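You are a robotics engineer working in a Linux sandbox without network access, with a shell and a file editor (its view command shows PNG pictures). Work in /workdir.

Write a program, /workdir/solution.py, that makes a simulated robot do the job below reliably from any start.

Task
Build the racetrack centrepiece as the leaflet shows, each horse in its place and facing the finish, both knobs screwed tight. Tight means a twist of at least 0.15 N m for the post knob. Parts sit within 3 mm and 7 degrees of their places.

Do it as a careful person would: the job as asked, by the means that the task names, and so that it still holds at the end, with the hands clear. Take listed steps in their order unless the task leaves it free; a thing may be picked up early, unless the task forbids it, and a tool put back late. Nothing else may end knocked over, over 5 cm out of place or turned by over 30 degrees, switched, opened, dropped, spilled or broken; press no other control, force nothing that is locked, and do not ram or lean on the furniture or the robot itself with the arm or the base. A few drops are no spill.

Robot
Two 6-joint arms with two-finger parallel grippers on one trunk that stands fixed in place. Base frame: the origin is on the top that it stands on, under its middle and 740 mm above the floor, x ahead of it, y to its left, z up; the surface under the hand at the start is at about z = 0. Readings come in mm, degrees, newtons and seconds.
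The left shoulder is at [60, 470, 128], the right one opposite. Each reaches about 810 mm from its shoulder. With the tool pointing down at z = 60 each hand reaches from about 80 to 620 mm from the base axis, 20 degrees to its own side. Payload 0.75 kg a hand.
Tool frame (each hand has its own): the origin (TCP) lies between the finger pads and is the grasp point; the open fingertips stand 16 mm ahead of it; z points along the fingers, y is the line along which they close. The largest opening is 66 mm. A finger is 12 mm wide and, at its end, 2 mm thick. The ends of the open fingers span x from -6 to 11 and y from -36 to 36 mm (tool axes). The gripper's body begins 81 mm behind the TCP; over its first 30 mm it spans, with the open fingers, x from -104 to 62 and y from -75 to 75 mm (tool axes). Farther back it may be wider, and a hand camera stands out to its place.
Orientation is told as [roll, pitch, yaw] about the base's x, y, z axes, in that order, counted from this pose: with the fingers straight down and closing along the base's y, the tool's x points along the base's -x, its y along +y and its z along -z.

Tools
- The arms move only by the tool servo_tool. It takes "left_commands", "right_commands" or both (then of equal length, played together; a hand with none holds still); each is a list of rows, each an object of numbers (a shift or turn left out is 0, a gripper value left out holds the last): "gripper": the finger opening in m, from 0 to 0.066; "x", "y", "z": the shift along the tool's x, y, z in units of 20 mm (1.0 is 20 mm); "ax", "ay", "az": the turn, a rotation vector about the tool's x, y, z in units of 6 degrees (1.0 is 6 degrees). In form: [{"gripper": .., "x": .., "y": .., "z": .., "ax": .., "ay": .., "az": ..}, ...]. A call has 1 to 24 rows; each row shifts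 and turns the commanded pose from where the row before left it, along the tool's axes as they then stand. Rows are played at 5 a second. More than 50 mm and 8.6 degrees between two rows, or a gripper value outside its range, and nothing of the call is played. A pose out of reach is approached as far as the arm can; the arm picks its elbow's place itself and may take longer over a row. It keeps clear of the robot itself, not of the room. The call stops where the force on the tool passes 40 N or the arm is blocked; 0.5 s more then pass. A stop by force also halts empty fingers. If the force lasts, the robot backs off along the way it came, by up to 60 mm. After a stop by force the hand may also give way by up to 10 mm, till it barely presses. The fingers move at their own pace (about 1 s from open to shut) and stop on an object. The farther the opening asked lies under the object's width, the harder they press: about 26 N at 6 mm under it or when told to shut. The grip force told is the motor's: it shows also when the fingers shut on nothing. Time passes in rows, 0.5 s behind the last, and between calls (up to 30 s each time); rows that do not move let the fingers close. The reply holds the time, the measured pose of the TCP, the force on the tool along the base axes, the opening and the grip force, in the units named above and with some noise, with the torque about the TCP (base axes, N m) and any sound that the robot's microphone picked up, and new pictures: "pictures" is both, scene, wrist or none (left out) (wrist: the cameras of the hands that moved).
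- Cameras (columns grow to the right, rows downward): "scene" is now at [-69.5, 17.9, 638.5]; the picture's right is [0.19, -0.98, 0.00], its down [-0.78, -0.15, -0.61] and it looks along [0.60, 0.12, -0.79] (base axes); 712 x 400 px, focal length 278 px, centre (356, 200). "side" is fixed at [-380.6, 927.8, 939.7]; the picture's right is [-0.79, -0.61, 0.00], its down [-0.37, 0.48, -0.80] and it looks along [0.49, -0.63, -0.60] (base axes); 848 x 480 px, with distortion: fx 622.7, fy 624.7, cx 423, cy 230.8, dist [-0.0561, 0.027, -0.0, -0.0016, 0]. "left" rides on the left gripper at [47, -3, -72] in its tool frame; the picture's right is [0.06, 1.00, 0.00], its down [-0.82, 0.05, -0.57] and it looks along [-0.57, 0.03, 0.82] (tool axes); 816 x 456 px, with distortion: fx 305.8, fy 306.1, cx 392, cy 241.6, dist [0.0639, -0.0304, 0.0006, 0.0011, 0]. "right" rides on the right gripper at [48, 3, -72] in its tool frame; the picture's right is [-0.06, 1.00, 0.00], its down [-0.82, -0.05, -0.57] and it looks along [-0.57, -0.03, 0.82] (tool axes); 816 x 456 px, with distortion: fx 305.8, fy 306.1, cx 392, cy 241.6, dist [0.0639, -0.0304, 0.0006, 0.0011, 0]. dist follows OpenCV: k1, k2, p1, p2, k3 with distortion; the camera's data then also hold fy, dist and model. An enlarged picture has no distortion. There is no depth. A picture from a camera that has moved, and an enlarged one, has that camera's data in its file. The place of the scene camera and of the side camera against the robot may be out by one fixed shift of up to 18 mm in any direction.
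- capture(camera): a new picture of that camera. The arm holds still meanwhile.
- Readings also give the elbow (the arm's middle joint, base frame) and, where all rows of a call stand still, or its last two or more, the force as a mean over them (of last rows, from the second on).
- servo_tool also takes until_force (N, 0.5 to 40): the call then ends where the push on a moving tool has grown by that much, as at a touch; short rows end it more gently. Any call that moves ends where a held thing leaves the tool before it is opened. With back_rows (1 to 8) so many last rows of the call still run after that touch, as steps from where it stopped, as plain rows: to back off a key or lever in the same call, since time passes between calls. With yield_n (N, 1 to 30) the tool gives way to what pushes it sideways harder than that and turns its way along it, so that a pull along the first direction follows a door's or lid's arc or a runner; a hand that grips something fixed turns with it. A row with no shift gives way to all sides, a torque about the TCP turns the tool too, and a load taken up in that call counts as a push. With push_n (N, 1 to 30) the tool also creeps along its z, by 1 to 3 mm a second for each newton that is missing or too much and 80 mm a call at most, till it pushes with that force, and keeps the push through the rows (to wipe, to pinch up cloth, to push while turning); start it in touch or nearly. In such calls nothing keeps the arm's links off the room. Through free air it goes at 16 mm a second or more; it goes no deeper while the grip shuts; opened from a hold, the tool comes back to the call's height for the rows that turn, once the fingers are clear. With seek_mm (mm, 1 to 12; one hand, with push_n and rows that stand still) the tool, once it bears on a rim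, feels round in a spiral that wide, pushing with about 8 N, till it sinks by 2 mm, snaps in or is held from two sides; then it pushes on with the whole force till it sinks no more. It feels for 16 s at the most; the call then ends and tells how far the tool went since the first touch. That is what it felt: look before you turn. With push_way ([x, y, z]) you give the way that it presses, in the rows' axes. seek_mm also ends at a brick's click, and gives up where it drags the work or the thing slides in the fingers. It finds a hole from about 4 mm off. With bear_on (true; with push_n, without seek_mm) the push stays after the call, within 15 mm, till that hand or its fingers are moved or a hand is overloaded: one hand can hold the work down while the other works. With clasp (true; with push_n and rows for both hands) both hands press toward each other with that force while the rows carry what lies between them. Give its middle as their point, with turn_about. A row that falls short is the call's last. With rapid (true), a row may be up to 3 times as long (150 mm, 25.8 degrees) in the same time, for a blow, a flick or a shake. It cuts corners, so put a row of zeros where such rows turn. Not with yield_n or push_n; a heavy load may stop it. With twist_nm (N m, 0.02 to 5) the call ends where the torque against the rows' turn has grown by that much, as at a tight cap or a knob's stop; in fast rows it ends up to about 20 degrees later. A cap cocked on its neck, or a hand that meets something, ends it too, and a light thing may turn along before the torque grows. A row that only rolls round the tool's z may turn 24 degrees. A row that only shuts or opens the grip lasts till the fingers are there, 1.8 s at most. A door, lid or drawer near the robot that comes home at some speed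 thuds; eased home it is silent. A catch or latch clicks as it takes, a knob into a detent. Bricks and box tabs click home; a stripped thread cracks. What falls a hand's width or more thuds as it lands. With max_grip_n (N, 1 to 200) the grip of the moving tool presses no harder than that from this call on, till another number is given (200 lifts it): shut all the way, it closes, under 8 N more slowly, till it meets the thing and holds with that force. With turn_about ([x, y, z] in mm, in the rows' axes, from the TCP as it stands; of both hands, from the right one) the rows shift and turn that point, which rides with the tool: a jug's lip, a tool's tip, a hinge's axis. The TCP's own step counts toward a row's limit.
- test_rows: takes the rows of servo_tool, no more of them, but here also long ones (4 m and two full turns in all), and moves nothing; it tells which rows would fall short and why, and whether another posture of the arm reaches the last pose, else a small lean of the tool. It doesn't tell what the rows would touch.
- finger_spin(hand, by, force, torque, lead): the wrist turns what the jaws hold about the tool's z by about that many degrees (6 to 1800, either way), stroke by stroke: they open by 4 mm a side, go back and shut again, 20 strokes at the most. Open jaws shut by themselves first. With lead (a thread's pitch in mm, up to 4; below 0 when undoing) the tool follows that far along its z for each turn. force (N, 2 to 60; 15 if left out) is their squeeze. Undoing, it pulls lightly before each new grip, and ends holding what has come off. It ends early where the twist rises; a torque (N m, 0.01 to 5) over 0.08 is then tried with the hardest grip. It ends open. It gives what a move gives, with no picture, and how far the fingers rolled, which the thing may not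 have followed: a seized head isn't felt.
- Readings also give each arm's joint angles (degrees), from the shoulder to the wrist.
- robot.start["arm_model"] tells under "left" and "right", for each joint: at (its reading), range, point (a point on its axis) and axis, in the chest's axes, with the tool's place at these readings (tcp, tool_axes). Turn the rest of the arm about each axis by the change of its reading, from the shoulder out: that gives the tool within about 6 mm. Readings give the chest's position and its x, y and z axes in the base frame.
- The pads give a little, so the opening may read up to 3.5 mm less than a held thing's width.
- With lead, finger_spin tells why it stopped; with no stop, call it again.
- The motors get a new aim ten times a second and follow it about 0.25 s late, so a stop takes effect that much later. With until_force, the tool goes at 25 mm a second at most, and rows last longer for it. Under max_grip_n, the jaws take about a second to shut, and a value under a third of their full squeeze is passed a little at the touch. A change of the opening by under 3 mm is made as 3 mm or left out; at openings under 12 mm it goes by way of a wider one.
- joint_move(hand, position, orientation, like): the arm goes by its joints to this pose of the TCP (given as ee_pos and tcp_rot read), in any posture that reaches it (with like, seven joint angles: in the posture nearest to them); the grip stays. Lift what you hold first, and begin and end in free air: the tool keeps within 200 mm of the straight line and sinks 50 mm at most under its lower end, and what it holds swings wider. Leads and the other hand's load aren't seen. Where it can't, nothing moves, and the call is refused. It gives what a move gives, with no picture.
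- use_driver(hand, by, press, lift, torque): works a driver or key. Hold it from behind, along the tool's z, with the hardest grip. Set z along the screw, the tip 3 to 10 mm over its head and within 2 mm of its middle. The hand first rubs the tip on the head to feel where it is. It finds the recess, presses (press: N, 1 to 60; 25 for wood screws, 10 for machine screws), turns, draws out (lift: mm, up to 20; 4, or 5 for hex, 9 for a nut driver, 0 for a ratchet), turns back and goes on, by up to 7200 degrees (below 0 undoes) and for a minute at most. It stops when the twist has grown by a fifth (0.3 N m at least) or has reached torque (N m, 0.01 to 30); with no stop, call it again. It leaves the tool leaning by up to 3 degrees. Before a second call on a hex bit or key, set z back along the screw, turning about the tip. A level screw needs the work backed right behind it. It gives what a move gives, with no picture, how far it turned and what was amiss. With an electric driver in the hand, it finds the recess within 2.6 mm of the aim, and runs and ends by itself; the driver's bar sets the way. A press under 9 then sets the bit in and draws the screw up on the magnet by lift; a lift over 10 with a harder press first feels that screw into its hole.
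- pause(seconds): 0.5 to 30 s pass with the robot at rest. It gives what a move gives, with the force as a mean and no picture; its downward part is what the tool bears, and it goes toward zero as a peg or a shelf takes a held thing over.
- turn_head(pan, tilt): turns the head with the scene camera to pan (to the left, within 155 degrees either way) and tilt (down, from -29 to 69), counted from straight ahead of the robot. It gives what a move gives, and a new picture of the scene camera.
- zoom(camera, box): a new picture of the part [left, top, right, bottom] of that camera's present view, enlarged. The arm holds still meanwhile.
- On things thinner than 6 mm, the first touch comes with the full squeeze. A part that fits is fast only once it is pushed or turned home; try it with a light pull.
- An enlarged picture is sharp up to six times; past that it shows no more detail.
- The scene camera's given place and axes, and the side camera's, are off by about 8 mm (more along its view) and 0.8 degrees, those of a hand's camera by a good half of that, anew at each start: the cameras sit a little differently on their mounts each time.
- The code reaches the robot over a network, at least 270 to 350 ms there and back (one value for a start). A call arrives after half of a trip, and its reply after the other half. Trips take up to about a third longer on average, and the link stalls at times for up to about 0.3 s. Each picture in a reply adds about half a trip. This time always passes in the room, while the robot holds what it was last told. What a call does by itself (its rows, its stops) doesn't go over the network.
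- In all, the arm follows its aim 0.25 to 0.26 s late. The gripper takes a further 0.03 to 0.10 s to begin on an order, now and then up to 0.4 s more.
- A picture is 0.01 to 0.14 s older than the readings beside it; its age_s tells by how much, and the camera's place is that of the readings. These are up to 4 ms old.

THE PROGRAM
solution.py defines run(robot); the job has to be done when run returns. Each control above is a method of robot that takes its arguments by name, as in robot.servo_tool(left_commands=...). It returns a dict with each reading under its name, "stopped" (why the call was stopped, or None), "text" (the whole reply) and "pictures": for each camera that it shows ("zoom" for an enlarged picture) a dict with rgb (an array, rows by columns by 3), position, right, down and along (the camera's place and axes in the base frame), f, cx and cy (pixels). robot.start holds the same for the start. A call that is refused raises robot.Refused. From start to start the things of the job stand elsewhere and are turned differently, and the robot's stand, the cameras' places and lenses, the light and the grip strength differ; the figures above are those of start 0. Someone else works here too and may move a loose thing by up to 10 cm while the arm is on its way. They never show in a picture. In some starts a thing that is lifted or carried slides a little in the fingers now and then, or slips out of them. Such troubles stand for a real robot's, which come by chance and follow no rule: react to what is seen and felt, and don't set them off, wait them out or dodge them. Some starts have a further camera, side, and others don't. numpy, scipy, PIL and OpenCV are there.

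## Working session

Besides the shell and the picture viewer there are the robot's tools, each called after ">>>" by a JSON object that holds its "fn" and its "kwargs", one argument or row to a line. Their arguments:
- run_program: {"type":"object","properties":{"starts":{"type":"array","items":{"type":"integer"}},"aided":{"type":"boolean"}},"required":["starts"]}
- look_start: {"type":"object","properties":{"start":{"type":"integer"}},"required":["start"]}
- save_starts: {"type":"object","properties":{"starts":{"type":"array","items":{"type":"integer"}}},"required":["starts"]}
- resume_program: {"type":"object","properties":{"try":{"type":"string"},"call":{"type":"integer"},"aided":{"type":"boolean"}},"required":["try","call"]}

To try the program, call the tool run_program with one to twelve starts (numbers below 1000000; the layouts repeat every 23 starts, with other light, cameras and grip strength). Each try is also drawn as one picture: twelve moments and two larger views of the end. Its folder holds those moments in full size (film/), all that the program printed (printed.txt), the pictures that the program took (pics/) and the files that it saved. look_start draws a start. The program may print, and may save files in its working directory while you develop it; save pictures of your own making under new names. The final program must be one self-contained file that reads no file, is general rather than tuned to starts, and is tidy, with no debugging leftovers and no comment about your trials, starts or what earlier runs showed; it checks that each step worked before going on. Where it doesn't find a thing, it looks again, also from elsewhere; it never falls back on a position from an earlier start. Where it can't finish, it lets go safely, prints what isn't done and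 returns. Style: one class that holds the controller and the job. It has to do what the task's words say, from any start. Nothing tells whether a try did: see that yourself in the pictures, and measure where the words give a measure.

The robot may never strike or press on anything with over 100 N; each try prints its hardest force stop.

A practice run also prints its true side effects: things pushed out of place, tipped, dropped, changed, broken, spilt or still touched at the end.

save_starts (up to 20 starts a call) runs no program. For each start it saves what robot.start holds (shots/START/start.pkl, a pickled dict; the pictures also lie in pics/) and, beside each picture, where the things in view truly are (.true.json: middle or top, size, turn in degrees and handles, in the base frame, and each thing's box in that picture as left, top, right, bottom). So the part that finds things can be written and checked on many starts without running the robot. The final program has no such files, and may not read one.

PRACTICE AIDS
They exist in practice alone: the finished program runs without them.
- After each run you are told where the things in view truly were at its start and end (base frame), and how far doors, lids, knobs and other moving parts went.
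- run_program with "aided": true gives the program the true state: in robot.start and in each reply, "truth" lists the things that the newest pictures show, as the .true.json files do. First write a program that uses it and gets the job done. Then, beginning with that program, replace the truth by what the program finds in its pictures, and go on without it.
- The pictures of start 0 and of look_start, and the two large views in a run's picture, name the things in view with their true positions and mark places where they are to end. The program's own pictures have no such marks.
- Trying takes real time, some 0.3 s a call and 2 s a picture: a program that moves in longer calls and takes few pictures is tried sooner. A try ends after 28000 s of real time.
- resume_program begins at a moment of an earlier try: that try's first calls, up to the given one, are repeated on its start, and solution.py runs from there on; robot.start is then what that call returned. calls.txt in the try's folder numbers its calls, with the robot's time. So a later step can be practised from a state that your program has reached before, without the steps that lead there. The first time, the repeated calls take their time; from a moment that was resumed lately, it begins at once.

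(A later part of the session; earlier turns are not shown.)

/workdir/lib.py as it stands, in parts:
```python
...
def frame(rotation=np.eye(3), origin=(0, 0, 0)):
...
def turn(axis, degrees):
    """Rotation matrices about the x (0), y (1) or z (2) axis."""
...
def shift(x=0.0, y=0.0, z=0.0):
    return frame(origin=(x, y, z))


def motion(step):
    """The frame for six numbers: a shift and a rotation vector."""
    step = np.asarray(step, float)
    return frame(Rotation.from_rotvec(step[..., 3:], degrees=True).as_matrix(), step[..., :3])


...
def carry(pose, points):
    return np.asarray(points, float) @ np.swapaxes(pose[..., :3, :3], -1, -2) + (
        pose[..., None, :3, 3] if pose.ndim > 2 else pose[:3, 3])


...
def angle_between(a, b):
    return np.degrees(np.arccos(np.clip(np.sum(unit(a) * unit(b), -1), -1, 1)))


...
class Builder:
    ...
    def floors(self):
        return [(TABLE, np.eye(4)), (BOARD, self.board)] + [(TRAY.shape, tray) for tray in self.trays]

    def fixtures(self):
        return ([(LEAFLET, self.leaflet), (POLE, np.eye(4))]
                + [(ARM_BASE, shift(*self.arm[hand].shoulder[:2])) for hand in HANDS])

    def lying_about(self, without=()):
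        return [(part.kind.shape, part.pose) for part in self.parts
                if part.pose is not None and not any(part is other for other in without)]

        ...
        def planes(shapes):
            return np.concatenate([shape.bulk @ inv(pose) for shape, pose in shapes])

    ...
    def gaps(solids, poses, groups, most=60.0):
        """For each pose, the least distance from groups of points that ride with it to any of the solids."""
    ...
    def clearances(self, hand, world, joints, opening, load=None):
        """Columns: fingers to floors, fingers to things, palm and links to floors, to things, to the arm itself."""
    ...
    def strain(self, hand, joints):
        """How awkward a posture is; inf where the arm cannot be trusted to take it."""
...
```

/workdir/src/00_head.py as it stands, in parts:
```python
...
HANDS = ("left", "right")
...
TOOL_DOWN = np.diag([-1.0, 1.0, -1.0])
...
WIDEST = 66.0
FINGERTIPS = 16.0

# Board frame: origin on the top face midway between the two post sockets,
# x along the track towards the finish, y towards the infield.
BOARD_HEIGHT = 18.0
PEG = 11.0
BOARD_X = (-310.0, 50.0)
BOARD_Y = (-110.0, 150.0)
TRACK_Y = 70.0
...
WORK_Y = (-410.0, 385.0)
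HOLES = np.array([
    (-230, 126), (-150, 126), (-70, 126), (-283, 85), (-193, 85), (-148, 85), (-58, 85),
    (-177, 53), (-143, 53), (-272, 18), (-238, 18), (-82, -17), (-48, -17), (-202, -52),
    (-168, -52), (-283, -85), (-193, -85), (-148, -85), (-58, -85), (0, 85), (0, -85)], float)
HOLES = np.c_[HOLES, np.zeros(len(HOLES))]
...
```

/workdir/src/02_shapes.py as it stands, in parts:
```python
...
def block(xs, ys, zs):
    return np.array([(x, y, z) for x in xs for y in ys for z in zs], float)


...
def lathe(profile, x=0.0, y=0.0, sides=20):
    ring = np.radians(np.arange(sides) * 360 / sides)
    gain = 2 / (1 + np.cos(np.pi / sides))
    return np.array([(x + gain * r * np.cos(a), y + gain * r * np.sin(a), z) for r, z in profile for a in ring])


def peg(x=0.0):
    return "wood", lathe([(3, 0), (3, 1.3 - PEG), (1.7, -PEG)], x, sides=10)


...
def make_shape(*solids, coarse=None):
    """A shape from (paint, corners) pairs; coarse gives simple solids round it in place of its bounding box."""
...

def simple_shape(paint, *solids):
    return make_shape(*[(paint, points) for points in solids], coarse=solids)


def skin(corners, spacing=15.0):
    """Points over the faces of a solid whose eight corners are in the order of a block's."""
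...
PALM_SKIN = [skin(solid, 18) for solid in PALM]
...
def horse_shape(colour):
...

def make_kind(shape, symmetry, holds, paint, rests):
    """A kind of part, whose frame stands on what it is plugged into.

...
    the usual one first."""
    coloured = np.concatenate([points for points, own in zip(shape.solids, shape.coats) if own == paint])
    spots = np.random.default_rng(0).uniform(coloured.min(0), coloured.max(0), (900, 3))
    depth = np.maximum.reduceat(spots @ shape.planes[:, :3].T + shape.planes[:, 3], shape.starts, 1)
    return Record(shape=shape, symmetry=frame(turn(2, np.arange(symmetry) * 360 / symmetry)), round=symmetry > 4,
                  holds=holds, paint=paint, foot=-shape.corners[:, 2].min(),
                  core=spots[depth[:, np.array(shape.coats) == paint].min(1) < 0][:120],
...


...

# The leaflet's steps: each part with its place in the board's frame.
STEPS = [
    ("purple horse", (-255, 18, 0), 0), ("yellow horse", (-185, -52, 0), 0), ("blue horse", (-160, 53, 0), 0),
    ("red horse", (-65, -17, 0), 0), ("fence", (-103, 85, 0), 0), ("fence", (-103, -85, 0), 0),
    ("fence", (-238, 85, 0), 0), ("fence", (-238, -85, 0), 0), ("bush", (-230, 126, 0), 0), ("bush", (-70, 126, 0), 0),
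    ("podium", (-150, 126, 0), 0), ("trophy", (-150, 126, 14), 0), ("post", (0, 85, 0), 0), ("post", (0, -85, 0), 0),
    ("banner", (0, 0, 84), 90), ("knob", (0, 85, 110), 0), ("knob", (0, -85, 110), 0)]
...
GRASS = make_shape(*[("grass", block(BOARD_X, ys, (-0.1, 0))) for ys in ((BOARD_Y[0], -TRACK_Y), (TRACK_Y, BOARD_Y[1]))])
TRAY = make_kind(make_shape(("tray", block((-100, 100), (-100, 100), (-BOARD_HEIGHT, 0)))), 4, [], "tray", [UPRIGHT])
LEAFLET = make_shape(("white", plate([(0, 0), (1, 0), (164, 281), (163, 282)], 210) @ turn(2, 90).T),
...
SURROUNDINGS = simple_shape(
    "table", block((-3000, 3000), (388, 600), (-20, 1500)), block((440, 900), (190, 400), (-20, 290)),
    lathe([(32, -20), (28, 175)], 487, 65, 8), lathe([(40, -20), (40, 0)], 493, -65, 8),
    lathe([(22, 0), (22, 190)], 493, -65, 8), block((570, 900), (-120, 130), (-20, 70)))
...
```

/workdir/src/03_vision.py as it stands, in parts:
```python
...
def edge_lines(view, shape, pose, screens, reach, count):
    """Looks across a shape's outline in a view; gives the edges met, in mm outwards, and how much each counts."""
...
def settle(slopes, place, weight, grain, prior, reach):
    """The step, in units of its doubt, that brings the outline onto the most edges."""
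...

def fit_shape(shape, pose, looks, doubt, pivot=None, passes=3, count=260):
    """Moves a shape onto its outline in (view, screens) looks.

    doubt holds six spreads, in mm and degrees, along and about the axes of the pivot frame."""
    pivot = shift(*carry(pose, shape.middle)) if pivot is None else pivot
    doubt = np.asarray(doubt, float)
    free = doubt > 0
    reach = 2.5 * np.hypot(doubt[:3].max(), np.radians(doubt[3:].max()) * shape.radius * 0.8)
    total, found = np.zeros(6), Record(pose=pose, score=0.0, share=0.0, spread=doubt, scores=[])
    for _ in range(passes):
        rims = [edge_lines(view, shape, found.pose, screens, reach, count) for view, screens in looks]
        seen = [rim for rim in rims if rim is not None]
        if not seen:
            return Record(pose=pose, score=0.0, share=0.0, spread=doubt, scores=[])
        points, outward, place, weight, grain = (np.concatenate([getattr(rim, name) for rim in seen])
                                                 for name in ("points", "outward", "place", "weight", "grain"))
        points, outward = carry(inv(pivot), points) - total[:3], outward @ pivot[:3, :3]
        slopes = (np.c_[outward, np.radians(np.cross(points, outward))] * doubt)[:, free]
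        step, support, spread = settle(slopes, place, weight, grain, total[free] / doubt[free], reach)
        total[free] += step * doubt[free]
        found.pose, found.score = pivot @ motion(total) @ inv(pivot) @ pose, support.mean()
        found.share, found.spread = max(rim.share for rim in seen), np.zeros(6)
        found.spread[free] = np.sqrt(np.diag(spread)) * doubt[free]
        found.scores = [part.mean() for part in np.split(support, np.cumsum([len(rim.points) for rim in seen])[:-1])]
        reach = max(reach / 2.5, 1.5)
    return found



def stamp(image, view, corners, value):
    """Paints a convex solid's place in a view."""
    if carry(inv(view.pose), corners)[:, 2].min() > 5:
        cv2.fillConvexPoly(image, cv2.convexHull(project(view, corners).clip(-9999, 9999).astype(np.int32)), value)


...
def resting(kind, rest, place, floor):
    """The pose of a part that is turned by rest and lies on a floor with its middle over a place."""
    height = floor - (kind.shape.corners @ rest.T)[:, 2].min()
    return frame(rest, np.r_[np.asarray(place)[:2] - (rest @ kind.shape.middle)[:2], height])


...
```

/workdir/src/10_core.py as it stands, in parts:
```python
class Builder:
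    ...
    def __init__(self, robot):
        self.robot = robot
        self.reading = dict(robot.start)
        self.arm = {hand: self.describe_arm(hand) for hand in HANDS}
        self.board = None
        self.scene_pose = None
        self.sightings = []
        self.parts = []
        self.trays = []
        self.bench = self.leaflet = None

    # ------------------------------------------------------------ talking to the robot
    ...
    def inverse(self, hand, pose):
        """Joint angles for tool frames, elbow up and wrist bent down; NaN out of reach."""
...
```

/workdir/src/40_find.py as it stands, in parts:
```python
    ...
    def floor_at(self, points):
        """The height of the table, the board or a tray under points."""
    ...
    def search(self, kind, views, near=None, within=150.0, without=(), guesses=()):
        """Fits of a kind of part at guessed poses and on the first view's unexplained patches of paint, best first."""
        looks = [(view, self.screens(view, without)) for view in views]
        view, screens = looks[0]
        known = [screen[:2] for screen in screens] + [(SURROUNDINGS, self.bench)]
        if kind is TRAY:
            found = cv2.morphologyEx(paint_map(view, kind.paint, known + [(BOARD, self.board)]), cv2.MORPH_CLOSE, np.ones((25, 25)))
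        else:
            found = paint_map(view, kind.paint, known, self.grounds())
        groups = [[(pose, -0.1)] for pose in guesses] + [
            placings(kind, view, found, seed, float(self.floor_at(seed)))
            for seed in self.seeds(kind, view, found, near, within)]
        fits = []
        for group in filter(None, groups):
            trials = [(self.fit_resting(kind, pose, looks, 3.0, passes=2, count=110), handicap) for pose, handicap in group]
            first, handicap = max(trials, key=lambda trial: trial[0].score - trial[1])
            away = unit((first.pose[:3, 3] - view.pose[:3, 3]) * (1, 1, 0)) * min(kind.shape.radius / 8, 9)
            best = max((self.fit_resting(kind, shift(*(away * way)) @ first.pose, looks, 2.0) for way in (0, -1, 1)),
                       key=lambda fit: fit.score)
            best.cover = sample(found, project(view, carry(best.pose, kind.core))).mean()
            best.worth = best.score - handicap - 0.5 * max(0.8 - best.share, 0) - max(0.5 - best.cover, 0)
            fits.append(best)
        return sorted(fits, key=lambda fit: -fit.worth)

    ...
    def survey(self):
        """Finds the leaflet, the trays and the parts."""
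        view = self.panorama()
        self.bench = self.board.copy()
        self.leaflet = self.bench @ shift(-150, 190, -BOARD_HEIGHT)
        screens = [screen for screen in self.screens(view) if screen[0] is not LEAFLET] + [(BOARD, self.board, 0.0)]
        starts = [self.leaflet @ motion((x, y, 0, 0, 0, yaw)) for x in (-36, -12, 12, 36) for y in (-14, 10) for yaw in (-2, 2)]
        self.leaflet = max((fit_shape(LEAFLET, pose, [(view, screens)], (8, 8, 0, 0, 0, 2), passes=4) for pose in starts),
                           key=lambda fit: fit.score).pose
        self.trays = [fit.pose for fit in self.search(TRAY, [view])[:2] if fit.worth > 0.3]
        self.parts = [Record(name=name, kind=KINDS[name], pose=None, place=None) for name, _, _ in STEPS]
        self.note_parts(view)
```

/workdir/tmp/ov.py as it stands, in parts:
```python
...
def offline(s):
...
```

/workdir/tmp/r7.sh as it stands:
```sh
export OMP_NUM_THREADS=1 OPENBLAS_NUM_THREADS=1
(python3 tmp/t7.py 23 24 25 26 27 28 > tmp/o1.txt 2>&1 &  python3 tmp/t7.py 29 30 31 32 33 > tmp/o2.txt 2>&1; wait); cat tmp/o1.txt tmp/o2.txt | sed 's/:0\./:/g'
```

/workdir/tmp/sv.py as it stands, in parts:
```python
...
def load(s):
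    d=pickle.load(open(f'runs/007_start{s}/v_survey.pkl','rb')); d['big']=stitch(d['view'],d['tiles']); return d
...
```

```bash
cd /workdir && python3 - <<'E'
p='src/40_find.py'; s=open(p).read()
s=s.replace('''        known = [screen[:2] for screen in screens] + [(SURROUNDINGS, self.bench)]
''','''        known = [screen[:2] for screen in screens] + [(SURROUNDINGS, self.bench)]
        if kind.paint not in ("black", "white"):
            known = [(shape, pose) for shape, pose in known if shape.coats[0] not in ("black", "table")]
''')
s=s.replace("best.worth = best.score - handicap - 0.5 * max(0.8 - best.share, 0) - max(0.5 - best.cover, 0)",
 "best.worth = best.score - handicap - 0.5 * max(0.8 - best.share, 0) - max(0.5 - best.cover, 0) * (handicap >= 0)")
s=s.replace("for name, _, _ in STEPS]","for name, *_ in STEPS]")
open(p,'w').write(s)

p='src/02_shapes.py'; s=open(p).read()
old=s[s.index('def make_kind'):s.index('# The leaflet\'s steps')]
new='''def make_grasps(shape, holds, symmetry):
    """Tool frames on a part, and the part's width at each; the fingers close along the part's y."""
    tools, widths = [], []
    for x, z, width, depth in holds:
        for tilt in (-8, -4, 4, 8, *range(-180, 180, 15)):
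            for flip in (0, 180)[:1 + (symmetry == 1)]:
                tool = frame(turn(1, tilt) @ turn(2, flip) @ TOOL_DOWN, (x, 0, z)) @ shift(z=depth - FINGERTIPS)
                if depth_in(shape, carry(tool, np.concatenate(PALM_SKIN))).min() > 7:
                    tools.append(tool)
                    widths.append(width)
    return np.array(tools), np.array(widths)


def make_kind(shape, paint, symmetry, sink=PEG, holds=(), rests=()):
    """A kind of part, whose frame stands on its seat, into which it sinks by so much.

    A hold is (x, z, width, depth of the fingertips); rests are the (axis, angle) turns by which it can lie,
    the usual one first."""
    coloured = np.concatenate([points for points, coat in zip(shape.solids, shape.coats) if coat == paint])
    spots = np.random.default_rng(0).uniform(coloured.min(0), coloured.max(0), (900, 3))
    grasps, widths = make_grasps(shape, holds, symmetry)
    return Record(shape=shape, paint=paint, symmetry=frame(turn(2, np.arange(symmetry) * 360 / symmetry)),
                  round=symmetry > 4, sink=sink, foot=-shape.corners[:, 2].min(), grasps=grasps, widths=widths,
                  core=spots[depth_in(shape, spots)[:, np.array(shape.coats) == paint].min(1) < 0][:120],
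                  rests=[turn(axis, angle) for axis, angle in rests])


UPRIGHT = (0, 0)
KINDS = {colour + " horse": make_kind(horse_shape(colour), colour, 1, holds=[(0, 26, 13, 4)],
                                      rests=[UPRIGHT, (0, 88.5), (0, -88.5)])
         for colour in ("purple", "yellow", "blue", "red")}
KINDS["fence"] = make_kind(
    make_shape(("white", block((-58, 58), (-5, 5), (24, 34))), ("white", block((-45, 45), (-2.5, 2.5), (10, 15))),
               *[("white", block((x - 4.5, x + 4.5), (-4.5, 4.5), (0, 24))) for x in (-45, 45)], peg(-45), peg(45)),
    "white", 2, holds=[(x, 28, 10, 7) for x in (0, -20, 20)], rests=[UPRIGHT, (0, 90), (0, 180)])
KINDS["bush"] = make_kind(
    make_shape(("leaves", lathe([(10.5, 16), (13.2, 20), (14.7, 26), (13.4, 32), (9, 37.4), (1, 40.3)])),
               ("white", lathe([(10.8, 0), (12.4, 16)])), peg()),
    "leaves", 24, holds=[(0, 21, 29, 9), (0, 24, 29, 5)], rests=[UPRIGHT, (1, 82)])
KINDS["podium"] = make_kind(
    make_shape(("black", lathe([(19, 0), (19, 20)])), peg()),
    "black", 24, holds=[(0, 11, 38, 5)], rests=[UPRIGHT, (1, 32.5), (1, 180), (1, 90)])
KINDS["trophy"] = make_kind(
    make_shape(("gold", lathe([(11, 0), (11, 6.5), (3, 10)])), ("gold", lathe([(3, 9), (3, 19)], sides=10)),
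               ("gold", lathe([(4, 18), (10, 21.7), (12.5, 29.5), (13, 42)]))),
    "gold", 24, 6, holds=[(0, 34, 26, 6)], rests=[UPRIGHT, (1, 87), (1, 180)])
KINDS["post"] = make_kind(
    make_shape(("white", block((-8, 8), (-8, 8), (0, 84))), ("wood", block((-4, 4), (-4, 4), (-PEG, 0))),
               ("steel", lathe([(3, 84), (3, 118), (1.6, 120)], sides=10))),
    "white", 4, holds=[(0, 62, 16, 4), (0, 46, 16, 4)], rests=[UPRIGHT, (1, 90)])
KINDS["banner"] = make_kind(
    make_shape(("red", block((-96, 96), (-9, 9), (0, 26)))),
    "red", 2, 36, holds=[(x, 13, 18, 5) for x in (0, -30, 30)], rests=[UPRIGHT, (0, 90)])
KINDS["knob"] = make_kind(
    make_shape(("gold", lathe([(8, 11), (12, 13.5), (12.6, 24), (9, 29), (3, 31)])), ("gold", lathe([(8, 0), (8, 12)]))),
    "gold", 24, 10, holds=[(0, 20, 25, 6)], rests=[(1, 93), UPRIGHT, (1, 73)])

'''
s=s.replace(old,new)
s=s.replace('(-BOARD_HEIGHT, 0)))), 4, [], "tray", [UPRIGHT])','(-BOARD_HEIGHT, 0)))), "tray", 4, rests=[UPRIGHT])')
s=s.replace('''def simple_shape''','''def depth_in(shape, points):
    """For each point and each of a shape's solids, about how far the point lies outside; below 0 inside."""
    return np.maximum.reduceat(points @ shape.planes[:, :3].T + shape.planes[:, 3], shape.starts, 1)


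def simple_shape''')
s=s.replace('''TRAY = make_kind''','''MOUTHS = make_shape(*[("black", block((x - 4.5, x + 4.5), (y - 4.5, y + 4.5), (-0.1, 0)) if x == 0 else
                       lathe([(3.5, -0.1), (3.5, 0)], x, y, 10)) for x, y, _ in HOLES])
TRAY = make_kind''')
open(p,'w').write(s)

p='src/03_vision.py'; s=open(p).read()
old=s[s.index('def fit_shape'):s.index('def stamp')]
new='''def fit_together(members, looks, doubt, pivot, passes=3, count=260):
    """The motion that brings (shape, pose) members onto their outlines in (view, screens) looks.

    doubt holds six spreads, in mm and degrees, along and about the axes of the pivot frame."""
    doubt = np.asarray(doubt, float)
    free = doubt > 0
    radius = max(shape.radius for shape, _ in members)
    reach = 2.5 * np.hypot(doubt[:3].max(), np.radians(doubt[3:].max()) * radius * 0.8)
    total, found = np.zeros(6), Record(move=np.eye(4), score=0.0, share=0.0, spread=doubt, scores=[])
    for _ in range(passes):
        rims = [edge_lines(view, shape, found.move @ pose, [screen for screen in screens if screen[1] is not pose], reach, count)
                for view, screens in looks for shape, pose in members]
        seen = [rim for rim in rims if rim is not None]
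        if not seen:
            return Record(move=np.eye(4), score=0.0, share=0.0, spread=doubt, scores=[])
        points, outward, place, weight, grain = (np.concatenate([getattr(rim, name) for rim in seen])
                                                 for name in ("points", "outward", "place", "weight", "grain"))
        points, outward = carry(inv(pivot), points) - total[:3], outward @ pivot[:3, :3]
        slopes = (np.c_[outward, np.radians(np.cross(points, outward))] * doubt)[:, free]
        step, support, spread = settle(slopes, place, weight, grain, total[free] / doubt[free], reach)
        total[free] += step * doubt[free]
        found.move, found.score = pivot @ motion(total) @ inv(pivot), support.mean()
        found.share, found.spread = max(rim.share for rim in seen), np.zeros(6)
        found.spread[free] = np.sqrt(np.diag(spread)) * doubt[free]
        found.scores = [(len(part), round(float(part.mean()), 2)) for part in np.split(support, np.cumsum([len(rim.points) for rim in seen])[:-1])]
        reach = max(reach / 2.5, 1.5)
    return found


def fit_shape(shape, pose, looks, doubt, pivot=None, **options):
    pivot = shift(*carry(pose, shape.middle)) if pivot is None else pivot
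    found = fit_together([(shape, pose)], looks, doubt, pivot, **options)
    found.pose = found.move @ pose
    return found


'''
s=s.replace(old,new)
open(p,'w').write(s)
E
cat > src/50_hold.py <<'E'

    # ------------------------------------------------------------ choosing grasps and stations

    def hold_costs(self, hand, world, tools, widths, lift):
        """How awkward it is to come to each of these tool frames, to stand there and to rise from it."""
        slant = angle_between(tools[:, :3, 2], (0, 0, -1))
        stages = [self.inverse(hand, poses) for poses in (tools, tools @ shift(z=-APPROACH), shift(z=lift + HOVER) @ tools)]
        cost = np.max([self.strain(hand, joints) for joints in stages], 0) + (slant / 40) ** 2
        cost += np.degrees(np.arcsin(np.abs(tools[:, 2, 1]).clip(0, 1))) / 20
        with np.errstate(invalid="ignore"):
            cost[(slant > 65) | (np.ptp(stages, axis=0).max(1) > 60)] = np.inf
        for width in np.unique(widths):
            rooms = []
            for joints in stages:
                live = np.flatnonzero(np.isfinite(cost) & (widths == width))
                if len(live):
                    room = np.full((len(cost), 5), np.inf)
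                    room[live] = self.clearances(hand, world, joints[live], width + 12)
                    cost[np.any(room < LEAST_ROOM, 1)] = np.inf
                    rooms.append(room)
            if rooms:
                lack = np.maximum(GOOD_ROOM - np.min(rooms, 0), 0) / (GOOD_ROOM - LEAST_ROOM)
                cost += 2 * np.sum(lack ** 2, 1)
        refused = [tool for who, tool in self.refused if who == hand]
        for tool in refused:
            near = (norm(tools[:, :3, 3] - tool[:3, 3], axis=1) < 20) & (np.einsum("nij,ij->n", tools[:, :3, :3], tool[:3, :3]) > 2.8)
            cost[near] += 6
        return cost

    def grasp_table(self, part, place):
        """For each hand and each grasp of a part at a place: the least cost over the part's symmetries, and that tool frame."""
        kind, costs, tools = part.kind, [], []
        variants = (place.pose @ kind.symmetry)[:, None] @ kind.grasps
        widths = np.tile(kind.widths, len(variants))
        for hand in HANDS:
            world = self.world(hand, [part], other_parked=True)
            cost = self.hold_costs(hand, world, variants.reshape(-1, 4, 4), widths, place.lift).reshape(len(variants), -1)
            if place.screwed:
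                slant = angle_between(kind.grasps[:, :3, 2], (0, 0, -1))
                cost = np.where(slant < 16, cost + slant / 2, np.inf)
            costs.append(cost.min(0) + np.abs(kind.grasps[:, 0, 3] + 10 * kind.grasps[:, 0, 2]) / 60)
            tools.append(variants[cost.argmin(0), np.arange(len(kind.grasps))])
        return np.concatenate(costs), np.concatenate(tools)

    def room_for(self, part, poses, floors=()):
        """How far a part in each of these poses would be from everything else."""
        shapes = self.lying_about([part]) + self.fixtures() + [(SURROUNDINGS, self.bench), *floors]
        solids = np.concatenate([shape.bulk @ inv(pose) for shape, pose in shapes])
        return self.gaps(solids, poses, [skin(block(*zip(part.kind.shape.corners.min(0), part.kind.shape.corners.max(0))))])

    def table_spots(self, part, rest, yaws):
        """Free places on the table that are handy for both arms, or for one."""
        spots = np.stack(np.meshgrid(np.arange(90, 560, 30), np.arange(-450, 451, 30), 0), -1).reshape(-1, 3)
        spots = spots[carry(inv(self.bench), spots)[:, 1] > WORK_Y[0] + 90]
        spans = np.array([norm(spots[:, :2] - self.arm[hand].shoulder[:2], axis=1) for hand in HANDS])
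        places = []
        for yaw in yaws:
            poses = frame(turn(2, yaw), spots) @ resting(part.kind, rest, (0, 0), 0)
            room = self.room_for(part, poses, self.floors()[1:])
            for awkward in (spans.max(0), *np.abs(spans - 420)):
                places.append(poses[np.argmin(awkward + 6 * (60 - room) + 1000 * (room < 22))])
        return [Record(pose=pose, lift=0.0, plugged=False, screwed=False) for pose in places]

    def stations(self, part, lying):
        """Where a part can be set down to be taken again."""
        kind = part.kind
        if lying:
            rests = [rest for rest in kind.rests if abs(rest[2, 2]) < 0.3][:len(kind.symmetry) > 2]
            return [place for rest in rests for place in self.table_spots(part, rest, range(0, 360, 45))]
        if kind.foot == 0:
            return self.table_spots(part, np.eye(3), [0] if kind.round else range(0, 180, 30))
        fitting = [self.place_of(step) for step in STEPS if KINDS[step[0]].foot == PEG and (
            KINDS[step[0]].shape.radius == kind.shape.radius or kind.round and len(KINDS[step[0]].symmetry) > 2)]
        return [place for place in fitting if self.room_for(part, place.pose[None])[0] > 4]

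    def place_of(self, step):
        name, point, yaw = step
        return Record(pose=self.board @ frame(turn(2, yaw), point), lift=KINDS[name].sink, plugged=True, screwed=name == "knob")

    def plan(self, part, goal):
        """The first leg of the handiest way to a goal: the hand, its tool frame on the part and where the part goes."""
        sunk = self.floor_at(part.pose[:3, 3]) - carry(part.pose, part.kind.shape.corners)[:, 2].min()
        lift = part.kind.sink if part.plugged else max(float(sunk), 0)
        here, tools = self.grasp_table(part, Record(pose=part.pose, lift=lift, screwed=False))
        places, tables = [goal], [self.grasp_table(part, goal)[0]]
        for lying in (None, False, True):
            if lying is not None:
                places += self.stations(part, lying)
                tables += [self.grasp_table(part, place)[0] for place in places[len(tables):]]
            costs = np.array(tables)
            onward = np.r_[0, np.full(len(places) - 1, np.inf)]
            for _ in range(2):
                onward[1:] = ((costs[1:, None] + costs).min(2) + onward).min(1) + STATION_COST
            totals = here + costs + onward[:, None]
            if totals.min() < {None: 1.5, False: 3.5, True: 0}[lying] * STATION_COST:
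                break
        if np.isinf(totals.min()):
            return None
        place, choice = np.unravel_index(totals.argmin(), totals.shape)
        hand, grasp = divmod(choice, len(part.kind.grasps))
        return Record(hand=HANDS[hand], tool=tools[choice], width=part.kind.widths[grasp], lift=lift,
                      place=places[place], cost=totals.min())
E
python3 - <<'E'
p='/workdir/src/00_head.py'; s=open(p).read()
s=s.replace("FINGERTIPS = 16.0\n","""FINGERTIPS = 16.0
APPROACH = 55.0
HOVER = 12.0
STATION_COST = 4.0
# Clearances: fingers to floors and to things, palm and links to floors and to things, the arm to itself.
LEAST_ROOM = np.array([1.5, 1.5, 8.0, 8.0, 3.0])
GOOD_ROOM = np.array([4.5, 7.0, 25.0, 25.0, 14.0])
""")
open(p,'w').write(s)
p='/workdir/src/10_core.py'; s=open(p).read()
s=s.replace("        self.trays = []\n","        self.trays = []\n        self.refused = []\n")
open(p,'w').write(s)
p='/workdir/src/40_find.py'; s=open(p).read()
s=s.replace("pose=None, place=None)","pose=None, plugged=False, step=None)")
open(p,'w').write(s)
E
./mk.sh exp/e5.py; bash tmp/r7.sh | cut -c1-230
cat > tmp/t12.py <<'E'
import sys,time; sys.path.insert(0,'tmp')
from ov import *
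for s in map(int,sys.argv[1:]):
    b,v=offline(s); b.parts,b.trays,b.leaflet=pickle.load(open(f'tmp/b{s}.pkl','rb')); out=[]; t0=time.time()
    for p in b.parts: p.kind=KINDS[p.name]
    for step in STEPS:
        goal=b.place_of(step); C=[p for p in b.parts if p.name==step[0] and p.step is None and p.pose is not None]
        if not C: continue
        p=C[0]; txt=step[0][:4]+':'
        for k in range(4):
            pl=b.plan(p,goal)
            if pl is None: txt+='NONE'; break
            txt+='%s%d'%(pl.hand[0].upper(),angle_between(pl.tool[:3,2],(0,0,-1)))+('(%.1f)'%pl.cost if k==0 else '')
            p.pose=pl.place.pose; p.plugged=pl.place.plugged
            if pl.place is goal: break
            txt+='>' if p.pose[2,2]>.9 else '_'
        p.pose=goal.pose; p.step=step; out.append(txt)
    print(s,'%.0fs'%(time.time()-t0),' '.join(out))
E
cat > tmp/r12.sh <<'E'
export OMP_NUM_THREADS=1 OPENBLAS_NUM_THREADS=1
(python3 tmp/t12.py 23 24 25 26 27 28 > tmp/o1.txt 2>&1 &  python3 tmp/t12.py 29 30 31 32 33 > tmp/o2.txt 2>&1; wait); cat tmp/o1.txt tmp/o2.txt
E
bash tmp/r12.sh
```

```text
23 19s purp:72 yell:72 blue:71 red :75 fenc:68 fenc:64 fenc:64 fenc:64 bush:72 bush:64 podi:82 trop:83 post:77 post:77 bann:87 knob:78[146,150] knob:74 | false 0.53 fenc(-6,648) 0.53 fenc(-29,309) 0.52 fenc(-44,101)
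24 19s purp:77 yell:75 blue:72 red :76 fenc:73 fenc:72 fenc:68 fenc:67 bush:65 bush:NONE podi:90 trop:83 post:72 post:72 bann:82 knob:72[326,27] knob:NONE | false 0.55 fenc(-29,323) 0.48 knob(359,559) 0.42 bush(562,-350)
25 21s purp:77 yell:72 blue:74 red :75 fenc:69 fenc:66 fenc:66[14,0] fenc:65 bush:67 bush:57 podi:80 trop:81[15,87] post:73 post:64 bann:92 knob:84 knob:66[381,27] | false 0.40 fenc(-67,-330) 0.33 post(313,-252) 0.33 post(-96,337)
26 21s purp:75 yell:71 blue:77 red :75 fenc:70 fenc:68 fenc:68 fenc:63 bush:67 bush:53 podi:79 trop:83 post:77 post:75 bann:88 knob:88 knob:67[163,152] | false 0.49 fenc(-12,703) 0.45 fenc(-33,316) 0.43 podi(12,804)
27 20s purp:81 yell:76 blue:80 red :84 fenc:66 fenc:65 fenc:63 fenc:62 bush:67 bush:64 podi:94 trop:87 post:76 post:71 bann:72 knob:87 knob:79[324,62] | false 0.55 fenc(-82,326) 0.48 fenc(-64,-351) 0.47 red (474,-267)
28 21s purp:75 yell:72 blue:76 red :78 fenc:69 fenc:67 fenc:65 fenc:63 bush:67 bush:59 podi:68 trop:79 post:71 post:65 bann:88 knob:84 knob:83[194,99] | false 0.52 fenc(-34,-323) 0.42 post(-29,-339) 0.38 fenc(298,-222)
29 18s purp:77 yell:72 blue:78 red :78 fenc:96 fenc:71[14,0] fenc:65 fenc:61 bush:67 bush:63 podi:79 trop:80 post:77 post:69 bann:86 knob:81[76,161] knob:73 | false 0.45 post(159,297) 0.43 post(485,-178) 0.42 fenc(463,-124)
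30 20s purp:72 yell:74 blue:72 red :76 fenc:63 fenc:62 fenc:61 fenc:60 bush:69 bush:NONE podi:92 trop:56 post:72 post:70 bann:84 knob:77 knob:65[214,162] | false 0.45 fenc(474,-322) 0.44 bush(46,-83) 0.41 fenc(334,196)
31 19s purp:83 yell:74 blue:83 red :79 fenc:69 fenc:68 fenc:65 fenc:64 bush:68 bush:63 podi:93 trop:83 post:79 post:78 bann:91 knob:73[1,24] knob:72[279,36] | false 0.53 podi(-103,645) 0.41 fenc(-168,550) 0.38 fenc(602,-280)
32 19s purp:79 yell:77 blue:75 red :78 fenc:66 fenc:64 fenc:60 fenc:60[9,0] bush:65 bush:62 podi:80 trop:84 post:72 post:71 bann:70 knob:86 knob:81[184,93] | false 0.51 fenc(-70,327) 0.43 red (480,-304) 0.41 post(-67,341)
33 19s purp:79 yell:79 blue:88 red :83 fenc:64 fenc:63 fenc:63[25,0] fenc:61 bush:67 bush:NONE podi:96 trop:88 post:75 post:75 bann:88 knob:78 knob:75[421,7] | false 0.49 fenc(725,-250) 0.44 fenc(510,-140) 0.43 podi(-38,629)
23 3s purp:R3(4.2)>L3 yell:R29(1.6) blue:R29(2.5) red :R3(0.1) fenc:L14(1.6) fenc:L0(0.1) fenc:L4(0.2) fenc:L14(0.8) bush:R0(4.1)>L7 bush:R14(1.5) podi:R0(4.2)>L7 trop:L29(1.9) post:L45(3.7) post:L14(0.4) bann:R0(0.2) knob:L12(20.4)_L48>R3 knob:L48(11.2)>R0
24 2s purp:R7(4.2)>L0 yell:R29(1.7) blue:R29(3.7) red :R7(0.2) fenc:L14(1.3) fenc:L0(0.1) fenc:L0(0.1) fenc:L14(0.8) bush:R0(4.0)>L3 podi:R0(4.1)>L7 trop:L7(0.1) post:L29(2.3) post:L7(0.1) bann:R7(2.7) knob:L43(12.1)>R7
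25 2s purp:R29(2.1) yell:R3(0.1) blue:R7(0.5) red :R0(0.1) fenc:L29(4.4) fenc:L3(0.1) fenc:L0(0.1) fenc:L14(0.8) bush:R29(3.7) bush:R7(0.1) podi:R14(1.3) trop:L42(3.8) post:L45(4.4) post:L29(1.7) bann:R0(0.1) knob:L2(17.9)_R48>R0 knob:L48(12.2)>R0
26 3s purp:L14(0.6) yell:L29(2.0) blue:L14(0.5) red :L14(1.7) fenc:L7(0.5) fenc:L0(0.2) fenc:L0(0.3) fenc:L14(0.8) bush:L29(1.6) bush:L7(0.4) podi:L29(4.7) trop:L0(0.0) post:L7(0.3) post:L0(0.0) bann:NONE knob:NONE knob:L2(15.0)_R48>L0
27 2s purp:R29(2.4) yell:R7(0.3) blue:R14(0.7) red :R0(0.1) fenc:L14(2.4) fenc:L0(0.1) fenc:L0(0.1) fenc:L14(0.8) bush:R0(5.0)>L14 bush:R7(0.2) podi:R29(3.6) trop:L14(0.3) post:L45(3.7) post:L29(1.7) bann:R0(0.1) knob:L2(16.1)_L48>R0 knob:L47(12.4)>R0
28 3s purp:R29(2.5) yell:R7(0.3) blue:R14(0.8) red :R0(0.1) fenc:L29(4.5) fenc:L3(0.1) fenc:L0(0.1) fenc:L14(0.7) bush:L14(0.5) bush:R7(0.4) podi:R29(4.6) trop:L14(0.6) post:L45(5.3) post:L30(1.7) bann:R0(0.1) knob:L2(17.1)_R48>R0 knob:L12(16.7)_R48>R0
29 2s purp:R14(1.3) yell:R0(0.1) blue:R3(0.2) red :R0(0.1) fenc:L29(4.7) fenc:L3(0.3) fenc:L0(0.2) fenc:L14(0.7) bush:R29(2.4) bush:R0(0.0) podi:R7(0.5) trop:L14(1.2) post:L29(5.9)>R0 post:L29(1.8) bann:R0(0.2) knob:L2(16.0)_R48>R0 knob:L2(15.6)_R48>R0
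30 3s purp:R29(2.0) yell:R7(0.2) blue:R14(0.5) red :R0(0.1) fenc:L29(4.3) fenc:L0(0.1) fenc:L0(0.2) fenc:L14(0.8) bush:R3(4.8)>L14 podi:R14(1.7) trop:L14(0.6) post:L45(4.5) post:L29(1.6) bann:R0(0.2) knob:L12(17.6)_L48>R0 knob:L2(17.0)_L48>R0
31 3s purp:R29(3.1) yell:R14(0.5) blue:R14(0.6) red :R0(0.0) fenc:L7(0.6) fenc:L0(0.1) fenc:L0(0.1) fenc:L14(0.9) bush:R0(4.1)>L3 bush:R7(0.1) podi:R14(2.8) trop:L3(0.1) post:L14(1.3) post:L7(0.1) bann:R0(0.1) knob:L28(13.7)>L3>R0 knob:L11(18.9)_L48>L7
32 4s purp:R29(2.3) yell:R7(0.3) blue:R14(0.5) red :R0(0.1) fenc:L14(2.5) fenc:L0(0.2) fenc:L3(0.2) fenc:L14(0.7) bush:R0(4.6)>L14 bush:R7(0.1) podi:R14(2.2) trop:L14(0.3) post:L45(3.8) post:L14(1.3) bann:R3(3.6) knob:L2(18.4)_R48>R0 knob:L12(19.3)_R48>R0
33 2s purp:R29(3.2) yell:R7(0.5) blue:R14(1.0) red :R0(0.1) fenc:L14(1.7) fenc:L0(0.1) fenc:L0(0.1) fenc:L14(0.8) bush:L45(5.2) podi:R29(4.5) trop:L14(0.3) post:L44(3.5) post:L14(1.2) bann:R7(0.3) knob:L2(16.5)_L48>R0 knob:L2(15.8)_L48>R0
```

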